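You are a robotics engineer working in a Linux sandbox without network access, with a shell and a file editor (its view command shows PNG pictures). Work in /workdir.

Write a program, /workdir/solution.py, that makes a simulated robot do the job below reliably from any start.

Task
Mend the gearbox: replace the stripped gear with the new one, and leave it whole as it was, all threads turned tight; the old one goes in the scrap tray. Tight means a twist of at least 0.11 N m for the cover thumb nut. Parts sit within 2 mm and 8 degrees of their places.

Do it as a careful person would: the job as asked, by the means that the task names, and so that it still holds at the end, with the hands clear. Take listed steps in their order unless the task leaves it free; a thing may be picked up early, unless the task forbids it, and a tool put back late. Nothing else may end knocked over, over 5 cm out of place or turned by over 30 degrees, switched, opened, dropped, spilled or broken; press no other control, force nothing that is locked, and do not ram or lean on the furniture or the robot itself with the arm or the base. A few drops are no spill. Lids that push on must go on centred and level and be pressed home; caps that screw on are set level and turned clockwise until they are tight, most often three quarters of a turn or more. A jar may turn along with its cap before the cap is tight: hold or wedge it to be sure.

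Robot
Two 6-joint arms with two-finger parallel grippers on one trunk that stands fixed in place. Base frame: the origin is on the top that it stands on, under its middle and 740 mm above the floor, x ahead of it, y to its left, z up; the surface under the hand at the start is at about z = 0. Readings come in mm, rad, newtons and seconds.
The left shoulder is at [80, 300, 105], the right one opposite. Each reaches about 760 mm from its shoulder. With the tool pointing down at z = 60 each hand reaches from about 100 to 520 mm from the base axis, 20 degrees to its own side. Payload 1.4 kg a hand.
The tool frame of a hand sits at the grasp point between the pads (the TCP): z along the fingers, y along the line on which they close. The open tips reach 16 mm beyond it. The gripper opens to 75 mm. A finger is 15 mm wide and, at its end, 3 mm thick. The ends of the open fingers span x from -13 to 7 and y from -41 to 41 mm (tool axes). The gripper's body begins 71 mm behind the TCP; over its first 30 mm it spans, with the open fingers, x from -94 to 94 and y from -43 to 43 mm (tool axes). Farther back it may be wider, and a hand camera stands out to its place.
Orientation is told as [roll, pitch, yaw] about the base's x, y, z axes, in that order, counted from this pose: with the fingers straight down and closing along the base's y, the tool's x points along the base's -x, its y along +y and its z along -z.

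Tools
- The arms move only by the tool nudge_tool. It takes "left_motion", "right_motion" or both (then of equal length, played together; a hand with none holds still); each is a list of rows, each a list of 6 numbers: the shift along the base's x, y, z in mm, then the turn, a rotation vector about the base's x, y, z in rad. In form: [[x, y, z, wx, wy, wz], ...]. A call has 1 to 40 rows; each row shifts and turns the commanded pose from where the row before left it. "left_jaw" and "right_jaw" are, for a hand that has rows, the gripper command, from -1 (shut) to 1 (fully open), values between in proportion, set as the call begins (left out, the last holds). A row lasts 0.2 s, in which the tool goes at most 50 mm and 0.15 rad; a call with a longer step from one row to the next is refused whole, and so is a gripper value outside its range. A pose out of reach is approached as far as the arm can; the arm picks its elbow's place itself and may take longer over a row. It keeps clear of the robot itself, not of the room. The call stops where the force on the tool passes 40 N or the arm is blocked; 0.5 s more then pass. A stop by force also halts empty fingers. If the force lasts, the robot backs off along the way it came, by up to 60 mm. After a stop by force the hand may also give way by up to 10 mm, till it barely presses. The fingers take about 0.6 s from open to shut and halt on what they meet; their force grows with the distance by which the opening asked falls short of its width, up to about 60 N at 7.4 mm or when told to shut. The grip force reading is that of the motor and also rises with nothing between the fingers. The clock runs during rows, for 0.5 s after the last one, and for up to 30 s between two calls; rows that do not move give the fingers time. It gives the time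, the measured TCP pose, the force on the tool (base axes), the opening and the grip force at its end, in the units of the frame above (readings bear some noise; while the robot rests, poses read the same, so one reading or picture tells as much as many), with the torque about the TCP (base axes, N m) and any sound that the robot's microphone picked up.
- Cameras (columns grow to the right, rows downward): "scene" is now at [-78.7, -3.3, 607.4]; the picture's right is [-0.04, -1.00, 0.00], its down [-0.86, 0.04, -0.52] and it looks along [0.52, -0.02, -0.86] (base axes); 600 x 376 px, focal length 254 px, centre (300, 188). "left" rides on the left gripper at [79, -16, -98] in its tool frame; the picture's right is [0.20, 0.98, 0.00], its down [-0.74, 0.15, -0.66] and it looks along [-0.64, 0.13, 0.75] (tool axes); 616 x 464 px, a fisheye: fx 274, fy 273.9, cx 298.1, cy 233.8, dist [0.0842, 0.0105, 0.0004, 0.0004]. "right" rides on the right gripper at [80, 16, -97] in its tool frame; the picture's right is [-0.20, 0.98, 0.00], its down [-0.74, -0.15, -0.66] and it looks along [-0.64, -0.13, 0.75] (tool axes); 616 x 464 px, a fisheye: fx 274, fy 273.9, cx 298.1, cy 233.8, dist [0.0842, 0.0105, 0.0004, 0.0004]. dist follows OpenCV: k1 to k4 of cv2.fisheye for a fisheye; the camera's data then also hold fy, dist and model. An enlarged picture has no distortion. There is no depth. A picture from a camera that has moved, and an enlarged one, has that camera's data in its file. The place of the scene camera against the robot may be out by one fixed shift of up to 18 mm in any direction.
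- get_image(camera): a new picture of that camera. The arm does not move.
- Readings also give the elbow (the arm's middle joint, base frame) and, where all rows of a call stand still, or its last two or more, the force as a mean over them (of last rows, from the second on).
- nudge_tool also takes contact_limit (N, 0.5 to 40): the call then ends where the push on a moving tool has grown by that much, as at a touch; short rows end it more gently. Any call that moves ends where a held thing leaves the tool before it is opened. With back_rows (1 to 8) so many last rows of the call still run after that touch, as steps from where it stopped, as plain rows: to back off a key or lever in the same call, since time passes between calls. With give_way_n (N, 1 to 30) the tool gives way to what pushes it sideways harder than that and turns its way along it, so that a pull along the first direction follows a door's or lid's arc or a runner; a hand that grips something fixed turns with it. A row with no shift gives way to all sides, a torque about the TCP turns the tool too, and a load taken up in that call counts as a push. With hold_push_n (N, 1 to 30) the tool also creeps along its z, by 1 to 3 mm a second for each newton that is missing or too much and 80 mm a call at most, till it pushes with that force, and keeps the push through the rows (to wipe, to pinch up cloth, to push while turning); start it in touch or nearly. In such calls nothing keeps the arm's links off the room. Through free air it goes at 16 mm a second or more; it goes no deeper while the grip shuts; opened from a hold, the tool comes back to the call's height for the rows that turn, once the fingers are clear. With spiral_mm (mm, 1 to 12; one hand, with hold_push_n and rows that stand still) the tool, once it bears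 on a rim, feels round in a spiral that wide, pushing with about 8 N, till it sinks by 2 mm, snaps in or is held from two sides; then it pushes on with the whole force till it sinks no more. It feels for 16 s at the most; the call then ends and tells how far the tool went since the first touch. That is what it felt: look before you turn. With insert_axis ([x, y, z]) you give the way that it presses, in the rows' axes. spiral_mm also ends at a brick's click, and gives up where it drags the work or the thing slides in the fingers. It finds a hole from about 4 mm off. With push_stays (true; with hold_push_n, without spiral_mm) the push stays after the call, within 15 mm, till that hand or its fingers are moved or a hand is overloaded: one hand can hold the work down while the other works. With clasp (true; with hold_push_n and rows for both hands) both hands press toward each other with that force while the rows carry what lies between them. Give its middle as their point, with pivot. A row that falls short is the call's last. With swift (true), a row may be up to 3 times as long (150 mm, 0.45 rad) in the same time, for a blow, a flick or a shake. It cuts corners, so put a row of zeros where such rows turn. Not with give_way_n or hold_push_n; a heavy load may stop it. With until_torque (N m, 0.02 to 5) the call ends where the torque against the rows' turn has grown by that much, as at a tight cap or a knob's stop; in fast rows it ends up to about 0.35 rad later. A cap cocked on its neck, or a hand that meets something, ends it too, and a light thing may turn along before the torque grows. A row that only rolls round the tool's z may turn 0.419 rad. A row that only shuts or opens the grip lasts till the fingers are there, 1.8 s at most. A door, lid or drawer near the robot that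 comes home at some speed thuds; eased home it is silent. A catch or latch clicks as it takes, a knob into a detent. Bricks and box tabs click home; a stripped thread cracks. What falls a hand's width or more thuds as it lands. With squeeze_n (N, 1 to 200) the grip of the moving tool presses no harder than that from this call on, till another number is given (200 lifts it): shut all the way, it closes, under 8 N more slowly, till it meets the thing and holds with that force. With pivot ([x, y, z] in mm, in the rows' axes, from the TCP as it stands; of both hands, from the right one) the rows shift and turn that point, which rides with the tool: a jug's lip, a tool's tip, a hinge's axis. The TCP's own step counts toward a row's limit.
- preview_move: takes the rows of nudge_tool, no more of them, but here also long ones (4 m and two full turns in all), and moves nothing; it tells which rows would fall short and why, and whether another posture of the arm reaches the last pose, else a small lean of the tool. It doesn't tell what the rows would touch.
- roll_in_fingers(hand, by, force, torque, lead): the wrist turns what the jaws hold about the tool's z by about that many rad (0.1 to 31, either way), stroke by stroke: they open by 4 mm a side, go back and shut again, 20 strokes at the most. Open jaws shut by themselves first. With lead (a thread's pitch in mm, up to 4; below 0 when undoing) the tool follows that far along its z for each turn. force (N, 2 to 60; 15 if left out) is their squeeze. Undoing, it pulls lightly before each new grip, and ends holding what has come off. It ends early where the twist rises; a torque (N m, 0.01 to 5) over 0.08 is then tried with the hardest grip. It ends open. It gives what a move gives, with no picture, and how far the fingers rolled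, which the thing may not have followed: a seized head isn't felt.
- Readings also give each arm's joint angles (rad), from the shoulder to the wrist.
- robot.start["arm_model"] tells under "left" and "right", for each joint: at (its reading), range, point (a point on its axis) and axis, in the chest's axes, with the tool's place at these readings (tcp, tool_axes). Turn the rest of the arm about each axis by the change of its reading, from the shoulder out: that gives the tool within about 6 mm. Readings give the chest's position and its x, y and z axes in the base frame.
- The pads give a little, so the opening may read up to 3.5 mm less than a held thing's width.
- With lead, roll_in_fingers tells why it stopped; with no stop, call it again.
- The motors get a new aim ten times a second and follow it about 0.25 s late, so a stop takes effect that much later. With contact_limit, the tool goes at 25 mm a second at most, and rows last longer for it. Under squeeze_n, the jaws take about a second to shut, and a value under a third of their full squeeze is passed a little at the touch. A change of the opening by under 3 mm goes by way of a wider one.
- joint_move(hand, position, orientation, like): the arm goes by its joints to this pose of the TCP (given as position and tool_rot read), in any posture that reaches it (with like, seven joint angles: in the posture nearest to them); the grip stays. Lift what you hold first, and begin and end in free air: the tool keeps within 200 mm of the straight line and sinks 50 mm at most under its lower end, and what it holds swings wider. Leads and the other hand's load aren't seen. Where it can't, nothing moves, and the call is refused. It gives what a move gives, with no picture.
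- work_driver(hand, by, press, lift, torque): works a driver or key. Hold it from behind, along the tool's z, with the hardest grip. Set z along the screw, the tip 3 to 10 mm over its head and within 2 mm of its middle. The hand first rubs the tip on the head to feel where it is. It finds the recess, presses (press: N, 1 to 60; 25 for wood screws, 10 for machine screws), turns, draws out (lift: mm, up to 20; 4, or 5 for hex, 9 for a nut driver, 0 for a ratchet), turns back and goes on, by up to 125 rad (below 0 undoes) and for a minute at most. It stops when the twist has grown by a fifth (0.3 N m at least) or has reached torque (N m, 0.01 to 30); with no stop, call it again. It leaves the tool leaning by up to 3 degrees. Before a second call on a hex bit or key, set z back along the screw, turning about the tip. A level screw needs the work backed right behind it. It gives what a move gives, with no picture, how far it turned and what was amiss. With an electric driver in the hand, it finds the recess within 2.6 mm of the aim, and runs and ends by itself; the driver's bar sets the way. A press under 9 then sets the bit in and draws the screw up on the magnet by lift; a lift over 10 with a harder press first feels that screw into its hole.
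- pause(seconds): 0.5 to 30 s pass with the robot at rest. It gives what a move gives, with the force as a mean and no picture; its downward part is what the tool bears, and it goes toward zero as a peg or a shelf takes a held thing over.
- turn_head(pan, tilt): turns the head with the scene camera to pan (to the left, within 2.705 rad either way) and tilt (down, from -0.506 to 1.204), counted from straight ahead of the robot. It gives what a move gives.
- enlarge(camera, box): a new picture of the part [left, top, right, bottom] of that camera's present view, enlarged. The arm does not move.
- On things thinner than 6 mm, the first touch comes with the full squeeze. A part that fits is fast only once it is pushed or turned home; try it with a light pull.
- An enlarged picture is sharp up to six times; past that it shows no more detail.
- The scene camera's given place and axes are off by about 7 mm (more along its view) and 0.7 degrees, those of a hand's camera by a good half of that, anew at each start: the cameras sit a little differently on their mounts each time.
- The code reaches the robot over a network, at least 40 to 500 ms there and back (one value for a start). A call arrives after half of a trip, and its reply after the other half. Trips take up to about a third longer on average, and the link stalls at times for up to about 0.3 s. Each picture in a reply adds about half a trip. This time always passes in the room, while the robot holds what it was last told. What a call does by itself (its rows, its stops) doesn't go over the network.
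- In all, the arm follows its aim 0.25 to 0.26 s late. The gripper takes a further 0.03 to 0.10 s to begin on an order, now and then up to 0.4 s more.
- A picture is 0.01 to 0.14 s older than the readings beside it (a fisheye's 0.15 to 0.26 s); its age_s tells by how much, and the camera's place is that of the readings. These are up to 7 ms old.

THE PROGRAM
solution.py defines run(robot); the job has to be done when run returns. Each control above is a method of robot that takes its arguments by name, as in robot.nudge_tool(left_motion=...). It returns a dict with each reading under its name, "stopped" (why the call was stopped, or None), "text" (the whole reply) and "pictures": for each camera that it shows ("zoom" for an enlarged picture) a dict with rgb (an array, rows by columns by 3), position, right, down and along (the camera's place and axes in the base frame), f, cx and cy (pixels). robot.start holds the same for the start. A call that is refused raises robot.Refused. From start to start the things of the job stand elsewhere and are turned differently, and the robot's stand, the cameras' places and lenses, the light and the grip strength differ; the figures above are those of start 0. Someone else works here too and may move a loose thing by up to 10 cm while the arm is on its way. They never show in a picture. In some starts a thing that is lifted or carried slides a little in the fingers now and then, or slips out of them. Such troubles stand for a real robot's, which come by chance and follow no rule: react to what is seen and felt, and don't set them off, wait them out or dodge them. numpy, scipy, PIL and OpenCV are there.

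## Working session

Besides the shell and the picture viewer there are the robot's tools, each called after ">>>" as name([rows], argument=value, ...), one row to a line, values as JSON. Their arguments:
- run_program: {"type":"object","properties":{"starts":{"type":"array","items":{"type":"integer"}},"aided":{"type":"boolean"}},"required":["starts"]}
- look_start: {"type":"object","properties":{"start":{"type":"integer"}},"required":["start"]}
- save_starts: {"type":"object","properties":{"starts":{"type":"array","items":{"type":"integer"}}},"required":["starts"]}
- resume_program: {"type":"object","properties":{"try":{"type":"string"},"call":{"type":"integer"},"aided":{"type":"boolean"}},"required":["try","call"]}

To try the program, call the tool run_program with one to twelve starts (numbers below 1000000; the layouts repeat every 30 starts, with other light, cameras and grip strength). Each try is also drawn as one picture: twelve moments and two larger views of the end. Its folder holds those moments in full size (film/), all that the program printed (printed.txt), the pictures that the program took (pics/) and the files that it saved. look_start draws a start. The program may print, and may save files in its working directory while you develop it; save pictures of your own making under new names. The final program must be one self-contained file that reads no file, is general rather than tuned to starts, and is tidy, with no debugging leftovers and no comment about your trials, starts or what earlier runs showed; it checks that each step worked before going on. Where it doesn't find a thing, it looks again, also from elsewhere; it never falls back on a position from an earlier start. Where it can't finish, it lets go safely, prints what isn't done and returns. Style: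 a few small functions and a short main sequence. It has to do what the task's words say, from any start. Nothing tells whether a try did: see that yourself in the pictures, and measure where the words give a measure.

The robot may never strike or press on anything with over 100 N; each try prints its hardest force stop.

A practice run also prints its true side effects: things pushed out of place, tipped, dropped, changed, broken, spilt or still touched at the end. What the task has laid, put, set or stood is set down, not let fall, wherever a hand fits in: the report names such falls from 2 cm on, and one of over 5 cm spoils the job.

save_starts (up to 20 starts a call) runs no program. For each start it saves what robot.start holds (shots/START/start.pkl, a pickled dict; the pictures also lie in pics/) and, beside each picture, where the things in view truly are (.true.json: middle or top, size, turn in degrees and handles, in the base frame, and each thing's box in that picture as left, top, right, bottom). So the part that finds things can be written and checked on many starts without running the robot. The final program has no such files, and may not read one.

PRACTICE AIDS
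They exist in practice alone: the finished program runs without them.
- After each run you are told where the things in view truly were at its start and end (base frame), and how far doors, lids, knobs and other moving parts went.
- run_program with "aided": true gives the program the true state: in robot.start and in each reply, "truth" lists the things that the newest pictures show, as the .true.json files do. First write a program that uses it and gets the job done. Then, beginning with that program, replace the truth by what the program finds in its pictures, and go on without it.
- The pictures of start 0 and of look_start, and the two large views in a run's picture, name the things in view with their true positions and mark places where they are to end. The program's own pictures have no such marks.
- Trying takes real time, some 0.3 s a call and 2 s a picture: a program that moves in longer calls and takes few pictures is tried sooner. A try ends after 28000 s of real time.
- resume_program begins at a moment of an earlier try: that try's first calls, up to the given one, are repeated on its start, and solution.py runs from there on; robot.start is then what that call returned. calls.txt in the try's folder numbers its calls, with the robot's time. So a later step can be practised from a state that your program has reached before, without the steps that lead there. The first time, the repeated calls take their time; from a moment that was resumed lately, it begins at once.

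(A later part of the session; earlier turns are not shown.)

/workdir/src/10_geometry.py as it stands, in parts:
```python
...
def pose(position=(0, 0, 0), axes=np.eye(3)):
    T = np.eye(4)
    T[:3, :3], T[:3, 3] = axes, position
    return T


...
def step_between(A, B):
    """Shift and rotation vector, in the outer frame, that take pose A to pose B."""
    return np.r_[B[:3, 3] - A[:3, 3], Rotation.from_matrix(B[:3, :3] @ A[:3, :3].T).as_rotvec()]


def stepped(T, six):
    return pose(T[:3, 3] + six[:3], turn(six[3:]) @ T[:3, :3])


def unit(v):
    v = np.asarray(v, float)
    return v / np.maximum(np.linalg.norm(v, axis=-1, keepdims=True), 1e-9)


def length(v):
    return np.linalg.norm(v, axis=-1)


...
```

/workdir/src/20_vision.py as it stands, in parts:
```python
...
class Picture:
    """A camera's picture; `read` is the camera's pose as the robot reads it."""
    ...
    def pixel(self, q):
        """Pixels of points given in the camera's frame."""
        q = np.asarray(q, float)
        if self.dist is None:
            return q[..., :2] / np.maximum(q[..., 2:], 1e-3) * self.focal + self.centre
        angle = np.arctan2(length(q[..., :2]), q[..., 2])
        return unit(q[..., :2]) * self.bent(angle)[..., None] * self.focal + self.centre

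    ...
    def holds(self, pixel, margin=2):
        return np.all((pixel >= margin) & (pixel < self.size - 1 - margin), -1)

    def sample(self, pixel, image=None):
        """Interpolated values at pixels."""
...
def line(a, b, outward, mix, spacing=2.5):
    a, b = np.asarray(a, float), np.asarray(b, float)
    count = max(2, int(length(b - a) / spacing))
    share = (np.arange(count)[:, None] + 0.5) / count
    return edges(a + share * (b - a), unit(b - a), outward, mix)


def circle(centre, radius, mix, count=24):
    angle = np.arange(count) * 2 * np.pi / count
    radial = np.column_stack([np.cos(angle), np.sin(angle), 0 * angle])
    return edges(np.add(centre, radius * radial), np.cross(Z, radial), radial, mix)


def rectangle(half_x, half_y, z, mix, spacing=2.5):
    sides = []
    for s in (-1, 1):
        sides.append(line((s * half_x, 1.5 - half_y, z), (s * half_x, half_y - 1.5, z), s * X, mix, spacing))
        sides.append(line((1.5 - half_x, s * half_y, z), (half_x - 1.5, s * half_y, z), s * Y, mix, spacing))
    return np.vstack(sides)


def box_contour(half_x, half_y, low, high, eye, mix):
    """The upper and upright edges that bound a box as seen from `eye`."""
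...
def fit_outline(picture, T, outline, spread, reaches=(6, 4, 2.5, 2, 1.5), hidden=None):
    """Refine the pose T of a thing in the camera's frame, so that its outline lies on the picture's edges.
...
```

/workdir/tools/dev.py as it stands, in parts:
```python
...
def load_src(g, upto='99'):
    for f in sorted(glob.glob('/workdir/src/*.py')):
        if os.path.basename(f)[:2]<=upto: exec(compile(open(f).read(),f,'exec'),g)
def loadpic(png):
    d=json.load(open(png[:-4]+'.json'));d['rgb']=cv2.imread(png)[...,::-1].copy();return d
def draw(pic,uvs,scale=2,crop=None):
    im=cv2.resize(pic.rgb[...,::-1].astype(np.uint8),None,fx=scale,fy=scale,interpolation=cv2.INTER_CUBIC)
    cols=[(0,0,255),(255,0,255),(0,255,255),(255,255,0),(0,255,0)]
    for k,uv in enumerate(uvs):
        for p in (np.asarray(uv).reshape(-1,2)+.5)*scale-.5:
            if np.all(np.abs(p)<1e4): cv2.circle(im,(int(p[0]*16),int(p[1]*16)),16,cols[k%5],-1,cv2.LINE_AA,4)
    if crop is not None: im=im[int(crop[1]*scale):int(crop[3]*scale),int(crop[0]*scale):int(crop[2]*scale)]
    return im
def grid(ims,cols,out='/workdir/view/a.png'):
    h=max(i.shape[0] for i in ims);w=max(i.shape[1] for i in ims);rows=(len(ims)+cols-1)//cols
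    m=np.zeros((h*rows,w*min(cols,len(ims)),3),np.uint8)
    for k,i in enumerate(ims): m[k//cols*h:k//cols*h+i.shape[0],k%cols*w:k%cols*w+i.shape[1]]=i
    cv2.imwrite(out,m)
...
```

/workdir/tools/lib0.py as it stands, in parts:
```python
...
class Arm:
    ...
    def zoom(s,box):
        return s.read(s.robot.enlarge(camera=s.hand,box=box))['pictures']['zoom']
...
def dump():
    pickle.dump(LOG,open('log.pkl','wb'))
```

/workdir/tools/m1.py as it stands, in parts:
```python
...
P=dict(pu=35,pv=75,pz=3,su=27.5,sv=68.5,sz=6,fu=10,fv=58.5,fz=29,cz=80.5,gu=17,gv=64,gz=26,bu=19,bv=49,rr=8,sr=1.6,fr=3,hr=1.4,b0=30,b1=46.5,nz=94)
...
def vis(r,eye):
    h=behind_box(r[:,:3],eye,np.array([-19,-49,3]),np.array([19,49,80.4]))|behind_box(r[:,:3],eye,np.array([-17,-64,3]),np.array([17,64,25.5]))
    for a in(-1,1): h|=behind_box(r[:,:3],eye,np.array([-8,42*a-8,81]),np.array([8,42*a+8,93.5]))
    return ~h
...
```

```bash
cd /workdir; cat > tools/ba.py <<'E'
import numpy as np
from scipy.optimize import least_squares
def bundle(g,views,P,free,model,iters=4,reach=(3,2.5,2,2),spread=None,prior=None):
    """views: list of [pic,T,extra]; model(eye,P,extra)->(rows,visible mask)"""
    find_edges,carry,twist,inverse=g['find_edges'],g['carry'],g['twist'],g['inverse']
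    nf=len(free)
    for it in range(iters):
        H=np.eye(nf)*1e-2;b=np.zeros(nf);keep=[];allr=[]
        for v in views:
            p,T,ex=v;eye=inverse(T)[:3,3]
            rows,m=model(eye,P,ex);at=p.pixel(carry(T,rows[:,:3]));m=m&p.holds(at,3);rows=rows[m]
            at,n,off,st=find_edges(p,T,rows,reach[min(it,len(reach)-1)])
            w=np.clip((st-4)/12,0,1)/(1+(off/(1.5 if it<2 else .8))**2)**2
            A=np.column_stack([np.sum((p.pixel(carry(T@twist(1e-4*e),rows[:,:3]))-at)*n,1)/1e-4 for e in np.eye(6)])
            B=[]
            for k in free:
                Q=dict(P);Q[k]+=1e-4;r2=model(eye,Q,ex)[0]
                if len(r2)!=len(m): Q[k]-=2e-4;r2=model(eye,Q,ex)[0];sg=-1
                else: sg=1
                B.append(sg*np.sum((p.pixel(carry(T,r2[m][:,:3]))-at)*n,1)/1e-4)
            B=np.array(B).T
            AA=A.T*w@A+np.diag(1/np.array(spread if spread is not None else [10,10,10,.1,.1,.1])**2);AB=A.T*w@B;Ar=A.T*w@off
            H+=B.T*w@B-AB.T@np.linalg.solve(AA,AB);b+=B.T*w@off-AB.T@np.linalg.solve(AA,Ar)
            keep.append((AA,AB,Ar));allr.append((off,st))
        d=np.linalg.solve(H,b)
        for k,x in zip(free,d):P[k]+=x
        for v,(AA,AB,Ar) in zip(views,keep): v[1]=v[1]@twist(np.linalg.solve(AA,Ar-AB@d))
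        o=np.concatenate([a for a,_ in allr]);s=np.concatenate([a for _,a in allr])
        print('it',it,'median |off|',np.median(np.abs(o[s>12])).round(3),'n',(s>12).sum(),len(s))
    sd=np.sqrt(np.diag(np.linalg.inv(H)))*.4
    print(', '.join(f'{k}={P[k]:.2f}±{e:.2f}' for k,e in zip(free,sd)))
E
cat > tools/m3.py <<'E'
import sys;sys.path.insert(0,'tools')
from m1 import *
from ba import bundle
views=[[Picture(loadpic(f)),T,None] for f,T in pickle.load(open('view/locks.pkl','rb'))]
for n,e in (('064',[6.74,-0.12,-0.24,0.27,0.04,0.13]),('067',[4.87,6.13,0.3,-0.07,-0.22,-0.55]),('051',[-0.83,10.27,0.99,-0.49,-0.15,-0.03])):
    p=Picture(loadpic(f'runs/006_start0/pics/{n}_zoom.png'));e=np.array(e);e[3:]/=57.3
    T,sh=fit_outline(p,inverse(stepped(p.read,e))@pose((337,-108,0)),out2,[5,5,5,.05,.05,.05]);views.append([p,T,None])
P.update(rr=9,gu=18.5,fr=2.5,hr=1.1,sr=1.3,bu=18,b0=26,cu=19,cv=49,nr=1.8,rz=80.6,rv=-20,sz=6,fz=28.5,shz=86,shr=1.2,gz=25.5)
def model(eye,P,ex):
    g=type('o',(),P)
    r=[rectangle(g.pu,g.pv,g.pz,NOT_GREEN), box_contour(g.cu,g.cv,47,g.cz,eye,DARK),circle((0,g.rv,g.rz),g.rr,BRIGHT),circle((0,g.rv,g.shz),g.shr,DARK,8),rectangle(g.gu,g.gv,g.gz,DARK)]
    b=rectangle(g.bu,g.bv,g.pz,DARK);r.append(b[np.abs(b[:,6])>.5])
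    for a in(-1,1):
        r.append(circle((0,42*a,g.nz),g.nr,-BRASS,8))
        for b in(-1,1):
            r+=[circle((a*g.su,b*g.sv,g.sz),g.sr,DARK,8),circle((a*g.fu,b*g.fv,g.fz),g.hr,DARK,8),circle((a*g.fu,b*g.fv,g.fz),g.fr,BRIGHT,8)]
    r+=[rectangle(19,49,g.b0,-BLUE),rectangle(19,49,g.b1,BLUE)]
    r=np.vstack(r);m=vis(r,eye)
    return r,m
bundle(globals(),views,P,'pu pv pz su sv sz fu fv fz gu gv gz bu rr sr fr hr b0 b1 nz cu cv nr rz rv shz shr'.split(),model,8)
pickle.dump((P,[(v[0].read,v[1]) for v in views]),open('view/ba.pkl','wb'))
E
time python3 tools/m3.py
```

```text
it 0 median |off| 0.263 n 6425 10207
it 1 median |off| 0.132 n 6856 10171
it 2 median |off| 0.107 n 6798 10142
it 3 median |off| 0.096 n 6781 10138
it 4 median |off| 0.096 n 6791 10141
it 5 median |off| 0.095 n 6798 10144
it 6 median |off| 0.094 n 6791 10144
it 7 median |off| 0.094 n 6795 10145
pu=34.85±0.02, pv=74.74±0.04, pz=4.89±0.09, su=27.00±0.02, sv=68.00±0.04, sz=7.99±0.08, fu=10.02±0.01, fv=58.06±0.03, fz=30.05±0.05, gu=18.08±0.01, gv=64.08±0.03, gz=26.75±0.06, bu=18.00±4.00, rr=8.97±0.01, sr=1.37±0.01, fr=2.39±0.01, hr=1.03±0.01, b0=28.78±4.00, b1=38.47±0.07, nz=94.44±0.04, cu=18.96±0.01, cv=48.96±0.02, nr=2.08±0.01, rz=80.58±0.03, rv=-19.99±0.01, shz=86.23±0.04, shr=1.27±0.01
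real	0m51.516s
user	0m51.305s
sys	0m0.228s
```

```bash
cd /workdir; cat > tools/f1.py <<'E'
import sys;sys.path.insert(0,'tools')
from dev import *
load_src(globals(),'20')
from ba import bundle
MOUNT=pose((78.7,16.4,-97.2),Rotation.from_matrix(np.column_stack([[-.203,.979,0],np.cross([-.643,-.133,.754],[-.203,.979,0]),[-.643,-.133,.754]])).as_matrix())
P=dict(x0=7,z0=16,t0=2.2,t1=7,h1=20,t2=22,h2=45,w=7,bs=.75,i0=0,i1=0,i2=.8,xo=6.5,xu=6.5,xt=6,ib=0.0)
def model(eye,P,gap):
    g=type('o',(),P);r=[];m=[]
    for s in(-1,1):
        y=lambda t:s*(gap/2+t)
        def L(a,b,out,n):
            a=np.array(a,float);b=np.array(b,float);return line(a,b,out,DARK,length(b-a)/(n+.5))
        k1=g.t0+(g.t1-g.t0)*2/g.h1
        parts=[(L((g.xo,y(k1),g.z0-2),(g.xo,y(g.t0+(g.t1-g.t0)*17/g.h1),g.z0-17),s*Y,10),True),
               (L((g.xu,y(g.t1+(g.t2-g.t1)*3/25),g.z0-g.h1-3),(g.xu,y(g.t2),g.z0-g.h2),s*Y,12),True),
               (L((g.xt,y(.6),g.z0),(g.xt,y(1.6),g.z0),Z,2),True)]
        sees_pad=s*eye[1]<gap/2
        parts+=[(L((g.x0-g.w-g.bs*3,y(g.ib),g.z0-3),(g.x0-g.w-g.bs*30,y(g.ib),g.z0-30),-s*Y,14),sees_pad and gap>10),
                (L((g.x0-2,y(0),g.z0),(g.x0-6,y(0),g.z0),-s*Y,3),sees_pad and gap>10),
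                (L((g.x0,y(g.i0),g.z0-2),(g.x0,y(g.i0),g.z0-22),-s*Y,12),not sees_pad and gap>10)]
        for a,v in parts: r.append(a);m+=[v]*len(a)
    return np.vstack(r),np.array(m)
if __name__=='__main__':
    views=[]
    for s in(7,1,3,4):
        log=pickle.load(open(f'runs/008_start{s}/log.pkl','rb'));k=0;T=None
        for r in log[1:]:
            if 'right_finger_gap' in r: gap=r['right_finger_gap']
            z=r.get('pictures',{}).get('zoom')
            if z is None: continue
            k+=1
            if not 2<=k<=6: continue
            p=Picture(z)
            def o(eye):
                a,m=model(eye,P,gap);return a[m]
            if T is None: T,sh=fit_outline(p,inverse(MOUNT),o,[4,4,4,.004,.004,.004],(40,30,20,10,6,4,3));print(s,sh,inverse(T)[:3,3])
            views.append([p,T,gap])
    bundle(globals(),views,P,'t0 t1 t2 w bs i0 xo xu xt'.split(),model,8,reach=(8,6,4,3,2.5),spread=[3,3,3,.003,.003,.003])
    for p,T,gap in views:
        e=step_between(MOUNT,inverse(T));e[3:]*=57.3;print(gap,e)
    grid([draw(p,[p.pixel(carry(T,(lambda a:a[0][a[1]])(model(inverse(T)[:3,3],P,gap))[:,:3]))],1.2,(0,200,616,616)) for p,T,gap in (views[0],views[2],views[4],views[6])],2)
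E
time python3 tools/f1.py
```

```text
7 0.3671516087721494 [  77.7    11.77 -102.6 ]
1 0.39351253416024 [  84.41   17.96 -104.51]
3 0.296875 [ 80.05  14.83 -96.52]
4 0.41935483870967744 [ 73.89  15.78 -96.65]
it 0 median |off| 1.63 n 664 1228
it 1 median |off| 0.651 n 630 1233
it 2 median |off| 0.42 n 589 1227
it 3 median |off| 0.265 n 567 1227
it 4 median |off| 0.216 n 550 1227
it 5 median |off| 0.187 n 551 1223
it 6 median |off| 0.178 n 552 1223
it 7 median |off| 0.168 n 552 1223
t0=2.09±0.07, t1=5.69±0.07, t2=22.36±0.26, w=8.18±0.42, bs=0.82±0.01, i0=-0.15±0.04, xo=6.98±0.29, xu=6.68±0.30, xt=5.13±0.32
75.0 [-1.41 -4.57 -3.44  0.07 -0.2  -0.06]
44.9 [-2.04 -4.6  -3.4  -0.05 -0.04  0.08]
19.7 [-1.64 -4.69 -3.94 -0.08 -0.05  0.01]
0.0 [-0.42 -5.15 -5.38 -0.   -0.02 -0.  ]
0.0 [-1.   -4.63 -5.4   0.01 -0.03 -0.  ]
75.1 [ 5.15  1.51 -6.98 -0.02  0.04  0.05]
45.2 [ 5.63  1.21 -7.19 -0.01 -0.06 -0.15]
21.2 [ 5.59  1.3  -6.97 -0.06 -0.1   0.  ]
0.0 [ 6.55  1.54 -9.34 -0.08 -0.07  0.03]
0.0 [ 4.92  1.01 -6.97 -0.18 -0.03  0.02]
75.0 [ 0.08 -1.95  3.59 -0.11  0.06  0.05]
44.8 [-1.23 -2.03  5.62 -0.21  0.12  0.05]
18.2 [ 0.1  -1.19  2.07 -0.06 -0.   -0.01]
0.0 [ 1.06 -1.38  0.72 -0.03 -0.03  0.01]
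0.0 [ 1.2  -1.3   0.63 -0.06 -0.05  0.01]
75.2 [-5.51 -0.85  1.9  -0.2  -0.04  0.12]
45.3 [-5.42 -1.37  1.51 -0.3   0.02 -0.05]
19.9 [-6.59 -1.68  4.41 -0.25 -0.01 -0.04]
0.0 [-3.31 -1.24 -0.56  0.01 -0.02 -0.03]
0.0 [-5.09 -0.39  0.4   0.02 -0.02 -0.02]
real	0m5.896s
user	0m5.556s
sys	0m0.341s
```

View /workdir/view/a.png

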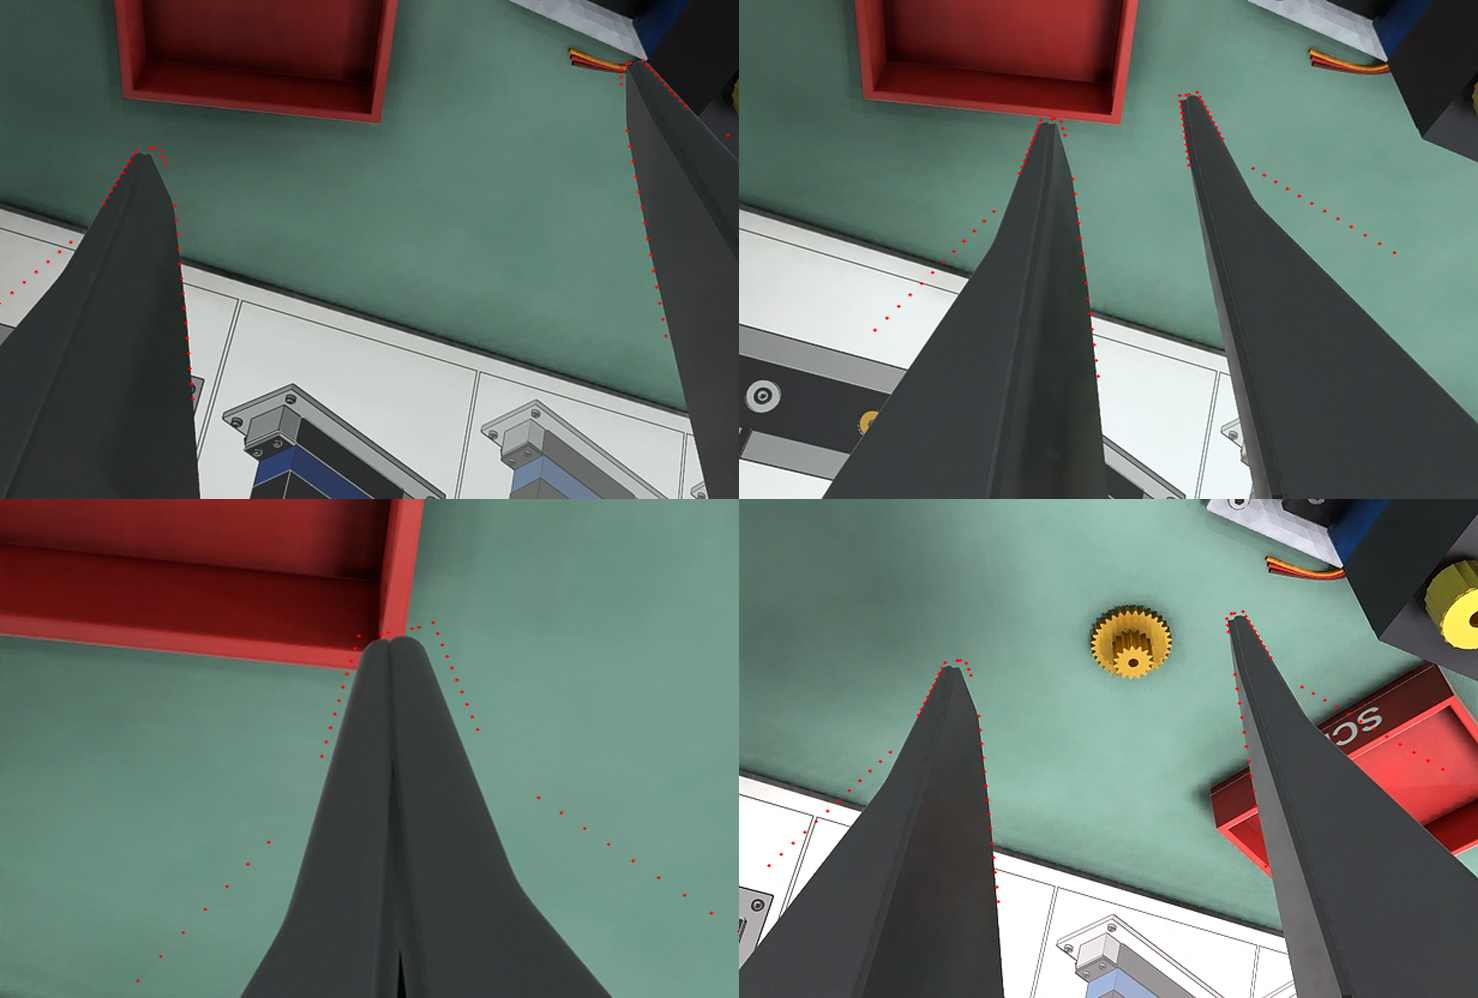

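```bash
cd /workdir; cat > tools/f2.py <<'E'
import sys;sys.path.insert(0,'tools')
from dev import *
load_src(globals(),'20')
from scipy.optimize import least_squares
MOUNT=pose((78.7,16.4,-97.2),Rotation.from_matrix(np.column_stack([[-.203,.979,0],np.cross([-.643,-.133,.754],[-.203,.979,0]),[-.643,-.133,.754]])).as_matrix())
P=dict(t0=2.1,s1=.15,t2=9.5,s2=.4,w=8.2,bs=.82,i0=0,xo=6.8,xu=6.8,zt=16,xt=6.2,ib=0.0,zb=16,dxo=0,dxu=0,ibs=0)
def model(eye,P,gap):
    g=type('o',(),P);r=[];m=[]
    for s in(-1,1):
        y=lambda t:s*(gap/2+t)
        def L(a,b,out,n):
            a=np.array(a,float);b=np.array(b,float);return line(a,b,out,DARK,length(b-a)/(n+.5))
        parts=[(L((g.xo,y(g.t0+g.s1*2),14),(g.xo+g.dxo,y(g.t0+g.s1*24),-8),s*Y,14),True),
               (L((g.xu,y(g.t2),-20),(g.xu+g.dxu,y(g.t2+g.s2*20),-40),s*Y,12),True),
               (L((g.xt,y(.7),g.zt),(g.xt,y(1.4),g.zt),Z,2),True)]
        sees_pad=s*eye[1]<gap/2
        parts+=[(L((7-g.w-g.bs*3,y(g.ib),13),(7-g.w-g.bs*24,y(g.ib+g.ibs),-8),-s*Y,14),sees_pad and gap>10),
                (L((5,y(0),g.zb),(1,y(0),g.zb),-s*Y,4),sees_pad and gap>10),
                (L((7,y(g.i0),14),(7,y(g.i0),-6),-s*Y,12),not sees_pad and gap>10)]
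        for a,v in parts: r.append(a);m+=[v]*len(a)
    return np.vstack(r),np.array(m)
def vis(eye,P,gap):
    a,m=model(eye,P,gap);return a[m]
if __name__=='__main__':
    views=[];Ts=[]
    for i,s in enumerate((7,1,3,4)):
        log=pickle.load(open(f'runs/008_start{s}/log.pkl','rb'));k=0;T=None
        for r in log[1:]:
            if 'right_finger_gap' in r: gap=r['right_finger_gap']
            z=r.get('pictures',{}).get('zoom')
            if z is None: continue
            k+=1
            if not 2<=k<=6: continue
            views.append((Picture(z),i,gap))
        Ts.append(inverse(stepped(MOUNT,np.r_[[[-1.4,-4.6,-3.4],[5.2,1.4,-7],[.5,-1.5,2],[-5.5,-.8,1.5]][i],0,0,0])))
    free='t0 s1 t2 s2 w bs i0 xo xu xt zb dxo dxu ibs'.split();nf=len(free)
    x=np.r_[[P[k] for k in free],np.zeros(24)];x0=x.copy()
    def unpack(x):
        Q=dict(P);Q.update(zip(free,x[:nf]));return Q,[T@twist(x[nf+6*i:nf+6*i+6]*[1,1,1,.01,.01,.01]) for i,T in enumerate(Ts)]
    for reach in(20,14,10,6,4,3,2.5,2.5):
        Q,TT=unpack(x);obs=[]
        for p,i,gap in views:
            rows,m=model(inverse(TT[i])[:3,3],Q,gap);m&=p.holds(p.pixel(carry(TT[i],rows[:,:3])),3)
            at,n,off,st=find_edges(p,TT[i],rows[m],reach);obs.append((m,at+off[:,None]*n,n,np.clip((st-4)/12,0,1)))
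        def res(x):
            Q,TT=unpack(x)
            r=[w*np.sum((p.pixel(carry(TT[i],model(inverse(TT[i])[:3,3],Q,gap)[0][m,:3]))-q)*n,1) for (p,i,gap),(m,q,n,w) in zip(views,obs)]
            return np.concatenate(r+[((x-x0)[nf:].reshape(4,6)*[.05,.05,.05,.6,.6,.6]).ravel(),.3*(x-x0)[:nf]])
        r=least_squares(res,x,loss='cauchy',f_scale=reach/5,max_nfev=8);x=r.x;print(reach,np.median(np.abs(r.fun[r.fun!=0])))
    Q,TT=unpack(x);print({k:round(float(v),3) for k,v in Q.items()})
    for T in TT:
        e=step_between(MOUNT,inverse(T));e[3:]*=57.3;print(e)
    for p,i,gap in views:
        T,sh=fit_outline(p,inverse(MOUNT),lambda eye:vis(eye,Q,gap),[4,4,4,.004,.004,.004],(40,30,20,10,6,4,3,2));e=step_between(inverse(TT[i]),inverse(T));e[3:]*=57.3;print(i,gap,round(sh,2),e,T[:3,3]-TT[i][:3,3])
    grid([draw(p,[p.pixel(carry(TT[i],vis(inverse(TT[i])[:3,3],Q,gap)[:,:3]))],1,(0,200,616,616)) for p,i,gap in (views[0],views[2],views[4],views[6])],2)
E
time python3 tools/f2.py
```

```text
20 1.2622208168456925
14 1.0041885324495334
10 0.9913103318045632
6 0.7281193145659229
4 0.5295279857990298
3 0.4052678100890836
2.5 0.3378011144059536
2.5 0.34277031424864185
{'t0': 2.629, 's1': 0.159, 't2': 10.96, 's2': 0.371, 'w': 20.21, 'bs': 0.857, 'i0': -0.175, 'xo': 5.614, 'xu': 7.533, 'zt': 16.0, 'xt': 8.18, 'ib': 0.0, 'zb': 21.838, 'dxo': 1.339, 'dxu': 1.655, 'ibs': 0.983}
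[-3.43 -6.15  6.82 -0.69 -0.55 -0.17]
[ 2.58 -1.5   2.11 -0.99  0.11 -0.62]
[ 0.94 -2.19  7.63 -0.79  0.09 -0.76]
[-7.66 -4.48 11.28 -1.28  0.03 -0.96]
0 75.0 0.71 [-0.9   1.54 -0.61  0.56  0.5   0.32] [-0.23 -0.04  0.05]
0 44.9 0.55 [-1.23  1.48 -0.98  0.6   0.57  0.24] [-0.27 -0.41  0.11]
0 19.7 0.56 [-2.08  1.31  0.12  0.8   0.41  0.18] [-0.09 -0.72 -1.3 ]
0 0.0 0.9 [-0.1   0.55 -0.87  0.15  0.33  0.24] [0.09 0.03 0.65]
0 0.0 0.05 [ 3.7   6.55 -6.6   0.69  0.55  0.17] [-4.21  0.25  8.19]
1 75.1 0.57 [-0.06  2.7   0.67  0.89 -0.07  0.57] [-0.42  0.25 -0.2 ]
1 45.2 0.66 [-1.07  1.87  2.83  0.85 -0.1   0.55] [ 0.1   0.77 -2.58]
1 21.2 0.71 [-2.86  1.02  4.46  0.63 -0.08  0.47] [ 0.14  0.51 -5.08]
1 0.0 0.57 [-0.85  1.62 -0.41  0.95 -0.08  0.61] [ 0.63 -1.26 -0.03]
1 0.0 0.62 [-1.78  1.52 -1.64  0.72 -0.19  0.62] [ 0.14 -2.88  0.28]
2 75.0 0.61 [-0.45  2.73  0.31  0.79 -0.15  0.74] [-0.56 -0.37 -0.17]
2 44.8 0.61 [-1.68  1.35  3.45  0.49 -0.1   0.7 ] [ 0.05  0.8  -3.52]
2 18.2 0.8 [-3.18  0.48  4.35  0.28 -0.12  0.56] [ 0.11  0.2  -5.27]
2 0.0 0.98 [ 1.83  1.83 -2.05  0.3  -0.25  0.82] [ 0.09 -0.38  2.96]
2 0.0 0.81 [ 2.82  2.4  -4.14  0.51 -0.15  0.75] [-0.01 -0.81  5.24]
3 75.2 0.37 [ 1.8   3.88 -9.38  1.31 -0.08  0.97] [-0.31 -4.92  8.7 ]
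3 45.3 0.38 [ 1.05  3.76 -4.2   1.38 -0.07  0.95] [-0.25 -2.08  4.3 ]
3 19.9 0.27 [ 4.44  3.3  -9.3   1.28 -0.03  0.93] [ 0.7  -2.89 10.27]
3 0.0 0.59 [  6.42   4.31 -11.03   1.12   0.02   0.95] [-0.1  -2.23 12.99]
3 0.0 0.37 [  6.78   4.66 -11.28   1.26  -0.02   0.95] [-0.14 -2.23 13.45]
real	1m54.573s
user	1m53.831s
sys	0m0.387s
```

View /workdir/view/a.png

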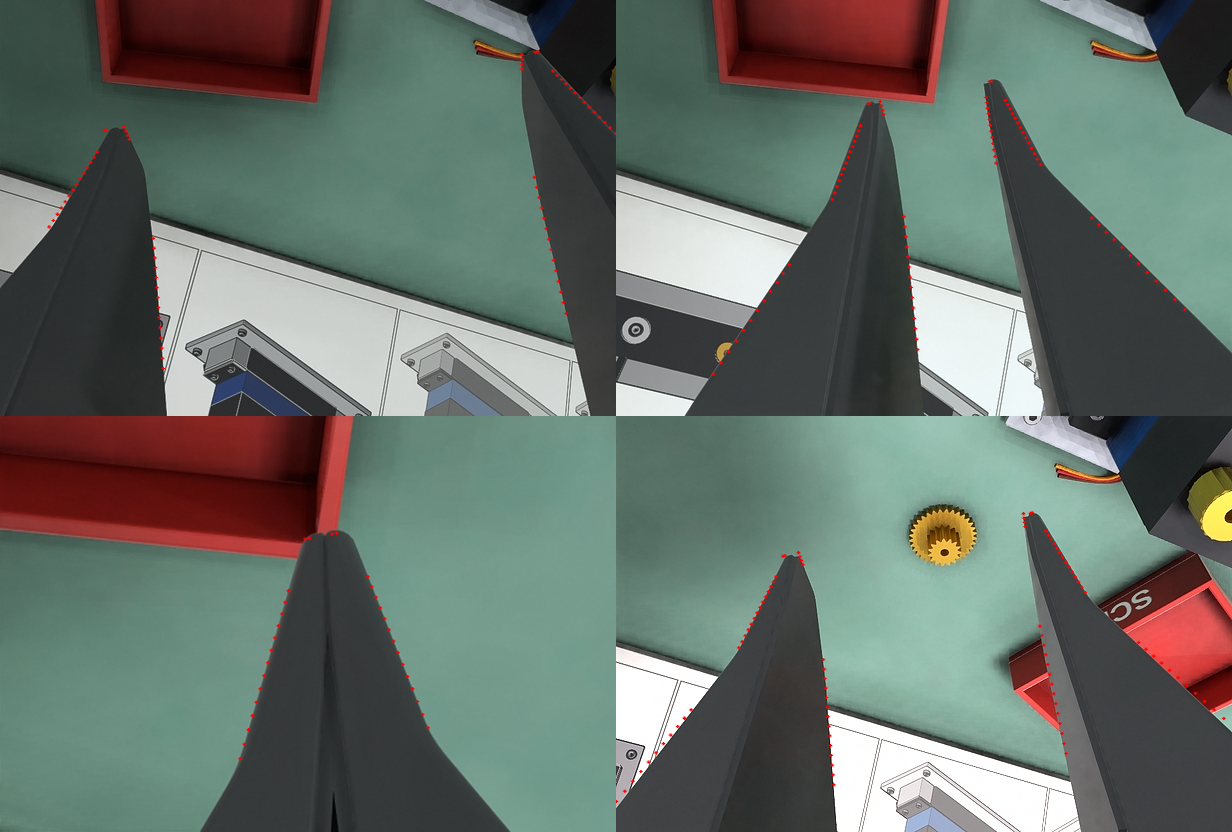

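```bash
cd /workdir; cat > tools/f3.py <<'E'
import sys;sys.path.insert(0,'tools')
from f2 import *
# warp each picture to a virtual camera whose rows are parallel to tool y, centred on the tips
Rm=MOUNT[:3,:3]
al=unit(np.array([-72,0,113.]));ri=Y;dn=np.cross(al,ri)
Rv=np.column_stack([ri,dn,al]);F=1300
def warp(p):
    u,v=np.meshgrid(np.arange(1300)-750,np.arange(420)-110)
    d=np.stack([u/F,v/F,np.ones(u.shape)],-1)@Rv.T@Rm
    return p.sample(p.pixel(d))
if __name__=='__main__':
  ims=[]
  for i,s in enumerate((7,1,3,4)):
    log=pickle.load(open(f'runs/008_start{s}/log.pkl','rb'));k=0;acc=[]
    for r in log[1:]:
        if 'right_finger_gap' in r: gap=r['right_finger_gap']
        z=r.get('pictures',{}).get('zoom')
        if z is None: continue
        k+=1
        if not 2<=k<=5: continue
        w=warp(Picture(z));acc.append(w)
        print(s,gap,end='; ')
    if s in(7,3): ims.append(np.clip(np.mean(acc,0)[...,::-1]*1.7,0,255).astype(np.uint8))
  grid(ims,1)
E
python3 tools/f3.py
```

```text
7 75.0; 7 44.9; 7 19.7; 7 0.0; 1 75.1; 1 45.2; 1 21.2; 1 0.0; 3 75.0; 3 44.8; 3 18.2; 3 0.0; 4 75.2; 4 45.3; 4 19.9; 4 0.0; 
```

View /workdir/view/a.png

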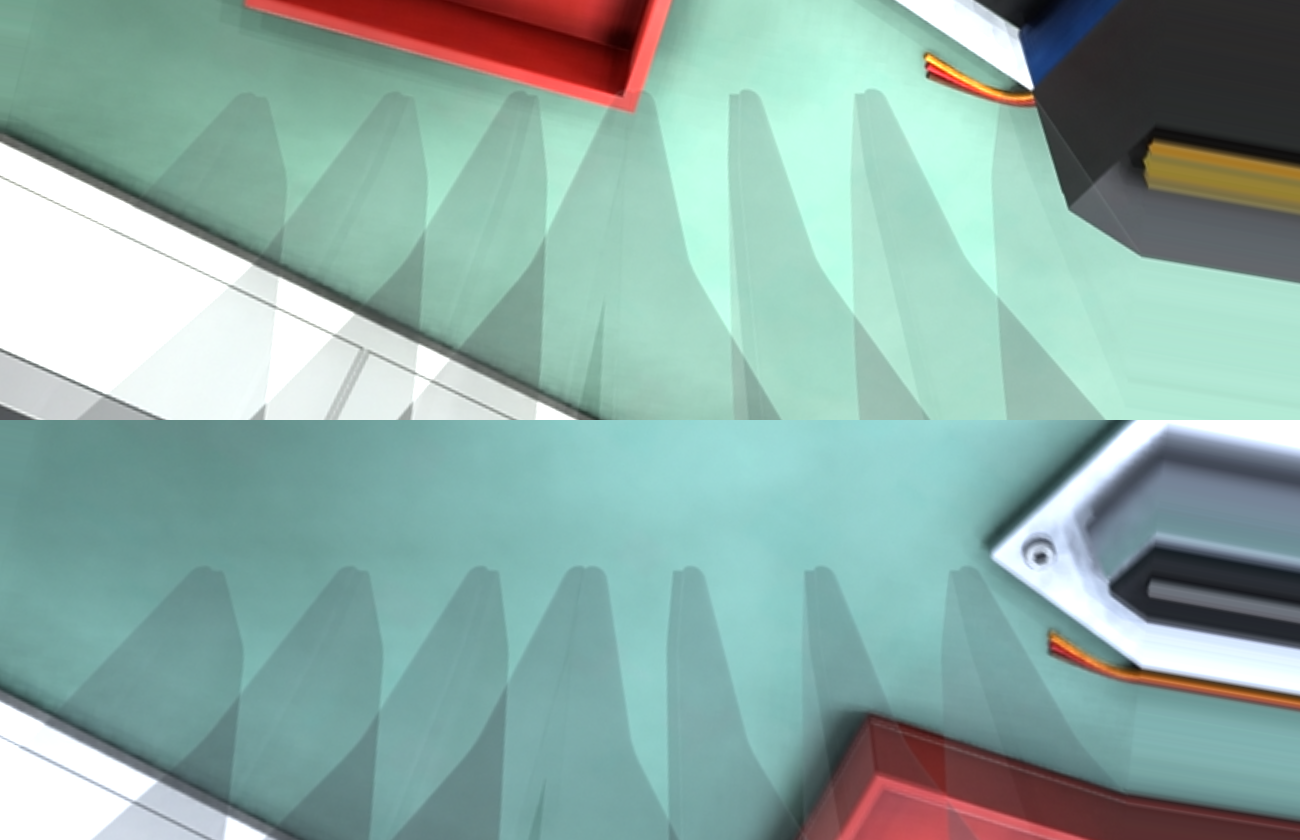

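```bash
cd /workdir; cat > tools/f4.py <<'E'
import sys;sys.path.insert(0,'tools')
from f3 import *
p=Picture(loadpic('runs/008_start3/pics/016_zoom.png'))
w=warp(p);g=w[...,1]
m=(g<85)
tips=[]
for sl in (slice(100,400),slice(850,1150)):
    rows=np.where(m[100:,sl].any(1))[0]+100;r0=rows[0];c=np.where(m[r0+3,sl])[0].mean()+sl.start;tips.append((c,r0-.5))
print(tips)
ray=lambda c,r:Rv@np.array([(c-750)/F,(r-110)/F,1])
a,b=[ray(*t) for t in tips];k=(75+2.6)/(b-a)[1];cam=np.array([6.5,0,16])-k*(a+b)/2;print(cam)
for r in range(int(tips[0][1])+6,420,14):
    out=[]
    for s,sl in((-1,slice(0,500)),(1,slice(800,1300))):
        c=np.where(m[r,sl])[0]+sl.start
        o,i=(c[0]-.5,c[-1]+.5) if s<0 else (c[-1]+.5,c[0]-.5)
        d=ray(o,r);O=cam+d*(6.5-cam[0])/d[0];d=ray(i,r);I=cam+d*(s*37.5-cam[1])/d[1]
        out+=[s*O[1]-37.5,O[2],I[0],I[2]]
    print(r,np.array(out))
E
python3 tools/f4.py
```

```text
[(np.float64(198.0), np.float64(99.5)), (np.float64(967.5), np.float64(146.5))]
[ 78.05  16.87 -93.86]
105 [ 22.97  19.4  -72.64 144.67 -11.72  19.4  -89.52 171.38]Traceback (most recent call last):
  File "/workdir/tools/f4.py", line 16, in <module>
    o,i=(c[0]-.5,c[-1]+.5) if s<0 else (c[-1]+.5,c[0]-.5)
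                                        ~^^^^
IndexError: index -1 is out of bounds for axis 0 with size 0
```

```bash
cd /workdir; sed -i 's/^m=(g<85)/m=(g<72);m[:130]=False/' tools/f4.py; python3 tools/f4.py
```

```text
[(np.float64(126.0), np.float64(129.5)), (np.float64(967.0), np.float64(147.5))]
[ 73.18  18.78 -83.75]Traceback (most recent call last):
  File "/workdir/tools/f4.py", line 16, in <module>
    o,i=(c[0]-.5,c[-1]+.5) if s<0 else (c[-1]+.5,c[0]-.5)
                                        ~^^^^
IndexError: index -1 is out of bounds for axis 0 with size 0
```

```bash
cd /workdir; sed -i 's/^m=(g<72).*/m=(w[...,1]-w[...,0]<14)\&(g<90)\&(w[...,0]-w[...,1]<14);m[:130]=False/' tools/f4.py; python3 tools/f4.py
```

```text
[(np.float64(204.0), np.float64(148.5)), (np.float64(965.0), np.float64(149.5))]
[ 81.09  16.88 -93.66]
154 [ 2.35 15.1   5.68 16.29  2.24 15.1   6.53 15.05]
168 [ 2.75 12.63  3.45 16.98  2.78 12.63  3.43 17.01]
182 [ 3.24 10.24  1.77 16.83  3.2  10.24  1.8  16.79]
196 [ 3.61  7.92  0.06 16.68  3.7   7.92  0.16 16.56]
210 [ 4.17  5.67 -1.82 16.75  4.1   5.67 -1.93 16.89]
224 [ 4.33  3.49 -3.56 16.59  4.58  3.49 -3.61 16.66]
238 [ 4.77  1.37 -4.99 16.01  4.95  1.37 -4.87 15.86]
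252 [ 5.1  -0.69 -6.08 14.99  5.31 -0.69 -6.13 15.06]
266 [ 5.51 -2.68 -6.99 13.77  5.66 -2.68 -6.94 13.7 ]
280 [ 5.82 -4.63 -7.89 12.56  6.   -4.63 -8.19 12.91]
294 [ 6.12 -6.51 -8.97 11.56  6.33 -6.51 -8.98 11.57]
308 [  6.51  -8.35 -10.04  10.56   6.65  -8.35 -10.22  10.77]
322 [  6.88 -10.14 -10.92   9.37   7.05 -10.14 -11.     9.45]
336 [   7.57  -11.88  -11.98    8.38    7.6   -11.88 -171.85  183.67]
350 [   7.75  -13.57  -12.86    7.21    8.31  -13.57 -236.54  247.39]
364 [   6.95  -15.22  -13.9     6.23    9.    -15.22 -277.48  283.41]
378 [   6.17  -16.83  -14.77    5.07    9.75  -16.83 -268.79  266.73]
392 [  5.4  -18.4  -15.81   4.11  10.4  -18.4  -15.23   3.53]
406 [  4.66 -19.93 -16.66   2.96  11.04 -19.93 -16.45   2.75]
```

```bash
cd /workdir; cat > tools/f5.py <<'E'
import sys;sys.path.insert(0,'tools')
from dev import *
load_src(globals(),'20')
def finger_outline(gap):
    def side(s):
        at=lambda x,t,z:(x,s*(gap/2+t),z)
        return np.vstack([line(at(6.5,.5,16),at(6.5,2,16),Z,DARK,.4),line(at(6.5,2.4,14.5),at(6.5,6.85,-9),s*Y,DARK,1.5),
             line(at(6.5,7.8,-12.5),at(6.5,15.2,-30),s*Y,DARK,1.5),line(at(4,0,16.8),at(-3.5,0,16.7),Z,DARK,1.5),line(at(-6.1,0,15),at(-20.7,0,-2),-X,DARK,1.5)])
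    return np.vstack([side(-1),side(1)])
def mount_of(d,h):
    R=Rotation.from_euler('xyz',d[h+'_tool_rot']).as_matrix()@DOWN
    return inverse(pose(d[h+'_position'],R))@Picture(d['pictures'][h]).read
def calib(p,M,gap):
    rows=finger_outline(gap);best=(None,-1)
    for dx in(-5,0,5):
        for dy in(-4,4):
            r=fit_outline(p,inverse(M)@pose((dx,dy,0)),lambda e:rows,[4,4,4,.004,.004,.004],np.array([4,3,2,1.2,.8,.6,.5])*p.focal[0]/130)
            if r[1]>best[1]:best=r
    return best
if __name__=='__main__':
    for h in('right','left'):
        E=[]
        for s in range(30):
            d=pickle.load(open(f'shots/{s}/start.pkl','rb'));M=mount_of(d,h)
            T,sh=calib(Picture(d['pictures'][h]),M,d[h+'_finger_gap']);e=step_between(M,inverse(T));e[3:]*=57.3;E.append(np.r_[e,sh])
            if s in(0,7,1,3,4) and h=='right':print(s,E[-1])
        E=np.array(E);print(h,'mean',E.mean(0),'sd',E.std(0),'min share',E[:,6].min(),'max',np.abs(E).max(0))
    for s in(7,1,3,4):
        d=pickle.load(open(f'shots/{s}/start.pkl','rb'));M=mount_of(d,'right')
        fs=sorted(glob.glob(f'runs/008_start{s}/pics/*zoom.png'))
        for f in fs[1:2]+fs[6:11:2]:
            T,sh=calib(Picture(loadpic(f)),M,75);e=step_between(M,inverse(T));e[3:]*=57.3;print(s,f[-12:],e,round(sh,2),T[:3,3])
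E
time python3 tools/f5.py
```

```text
0 [-7.41 -0.92  0.75 -0.14 -0.05  0.11  0.69]
1 [ 4.31  0.96 -2.41 -0.02 -0.12  0.05  0.86]
3 [ 2.54  0.37  3.22 -0.02 -0.07  0.03  0.67]
4 [-6.23 -0.26  6.15 -0.29 -0.09  0.15  0.83]
7 [-2.94 -4.91  1.29 -0.18 -0.22  0.15  0.84]
right mean [ 0.04 -0.01 -0.12 -0.   -0.09  0.    0.78] sd [3.22 2.8  3.39 0.17 0.06 0.11 0.08] min share 0.6264077216859848 max [7.41 6.25 7.45 0.41 0.22 0.21 0.97]
left mean [-0.4   0.12  2.44  0.03 -0.09 -0.05  0.72] sd [3.82 2.81 4.57 0.18 0.07 0.11 0.11] min share 0.46222878313388954 max [10.14  5.42 13.14  0.51  0.25  0.31  0.96]
7 003_zoom.png [-2.96 -4.86  0.91 -0.15 -0.15  0.17] 0.85 [  3.84  -5.69 123.28]
7 016_zoom.png [-2.67 -4.93  1.11 -0.19 -0.25  0.17] 0.95 [  3.89  -5.55 123.3 ]
7 020_zoom.png [-2.66 -4.93  1.1  -0.19 -0.25  0.18] 0.94 [  3.88  -5.55 123.31]
7 025_zoom.png [-2.64 -4.92  1.24 -0.16 -0.28  0.17] 0.93 [  3.92  -5.54 123.22]
1 003_zoom.png [ 4.29  0.86 -2.2  -0.05 -0.07  0.06] 0.76 [ -0.65  -1.56 130.73]
1 016_zoom.png [ 4.64  0.78 -2.65 -0.14 -0.06  0.08] 0.91 [ -0.62  -1.56 131.29]
1 020_zoom.png [ 4.79  0.82 -2.61 -0.11 -0.16  0.07] 0.97 [ -0.62  -1.65 131.35]
1 025_zoom.png [ 4.8   0.84 -2.72 -0.09 -0.14  0.07] 0.95 [ -0.6   -1.68 131.44]
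3 003_zoom.png [ 2.59  0.22  3.04 -0.05 -0.09  0.06] 0.82 [ -0.11   0.2  125.82]
3 016_zoom.png [ 2.88  0.22  3.19  0.01 -0.17 -0.01] 0.97 [ -0.07   0.31 125.89]
3 020_zoom.png [ 2.88  0.23  3.13  0.02 -0.16 -0.01] 0.97 [ -0.08   0.29 125.95]
3 025_zoom.png [2.49 0.22 3.28 0.02 0.04 0.  ] 0.8 [ -0.05   0.53 125.58]
4 003_zoom.png [-6.44 -0.32  6.2  -0.24 -0.05  0.12] 0.64 [ -0.64  -4.27 116.81]
4 016_zoom.png [-6.2  -0.36  6.36 -0.26 -0.15  0.14] 0.96 [ -0.6   -4.17 116.83]
4 020_zoom.png [-6.19 -0.36  6.38 -0.27 -0.15  0.15] 0.96 [ -0.6   -4.16 116.82]
4 025_zoom.png [-6.26 -0.34  6.43 -0.26 -0.13  0.16] 0.94 [ -0.6   -4.12 116.74]
real	0m12.653s
user	0m12.495s
sys	0m0.191s
```

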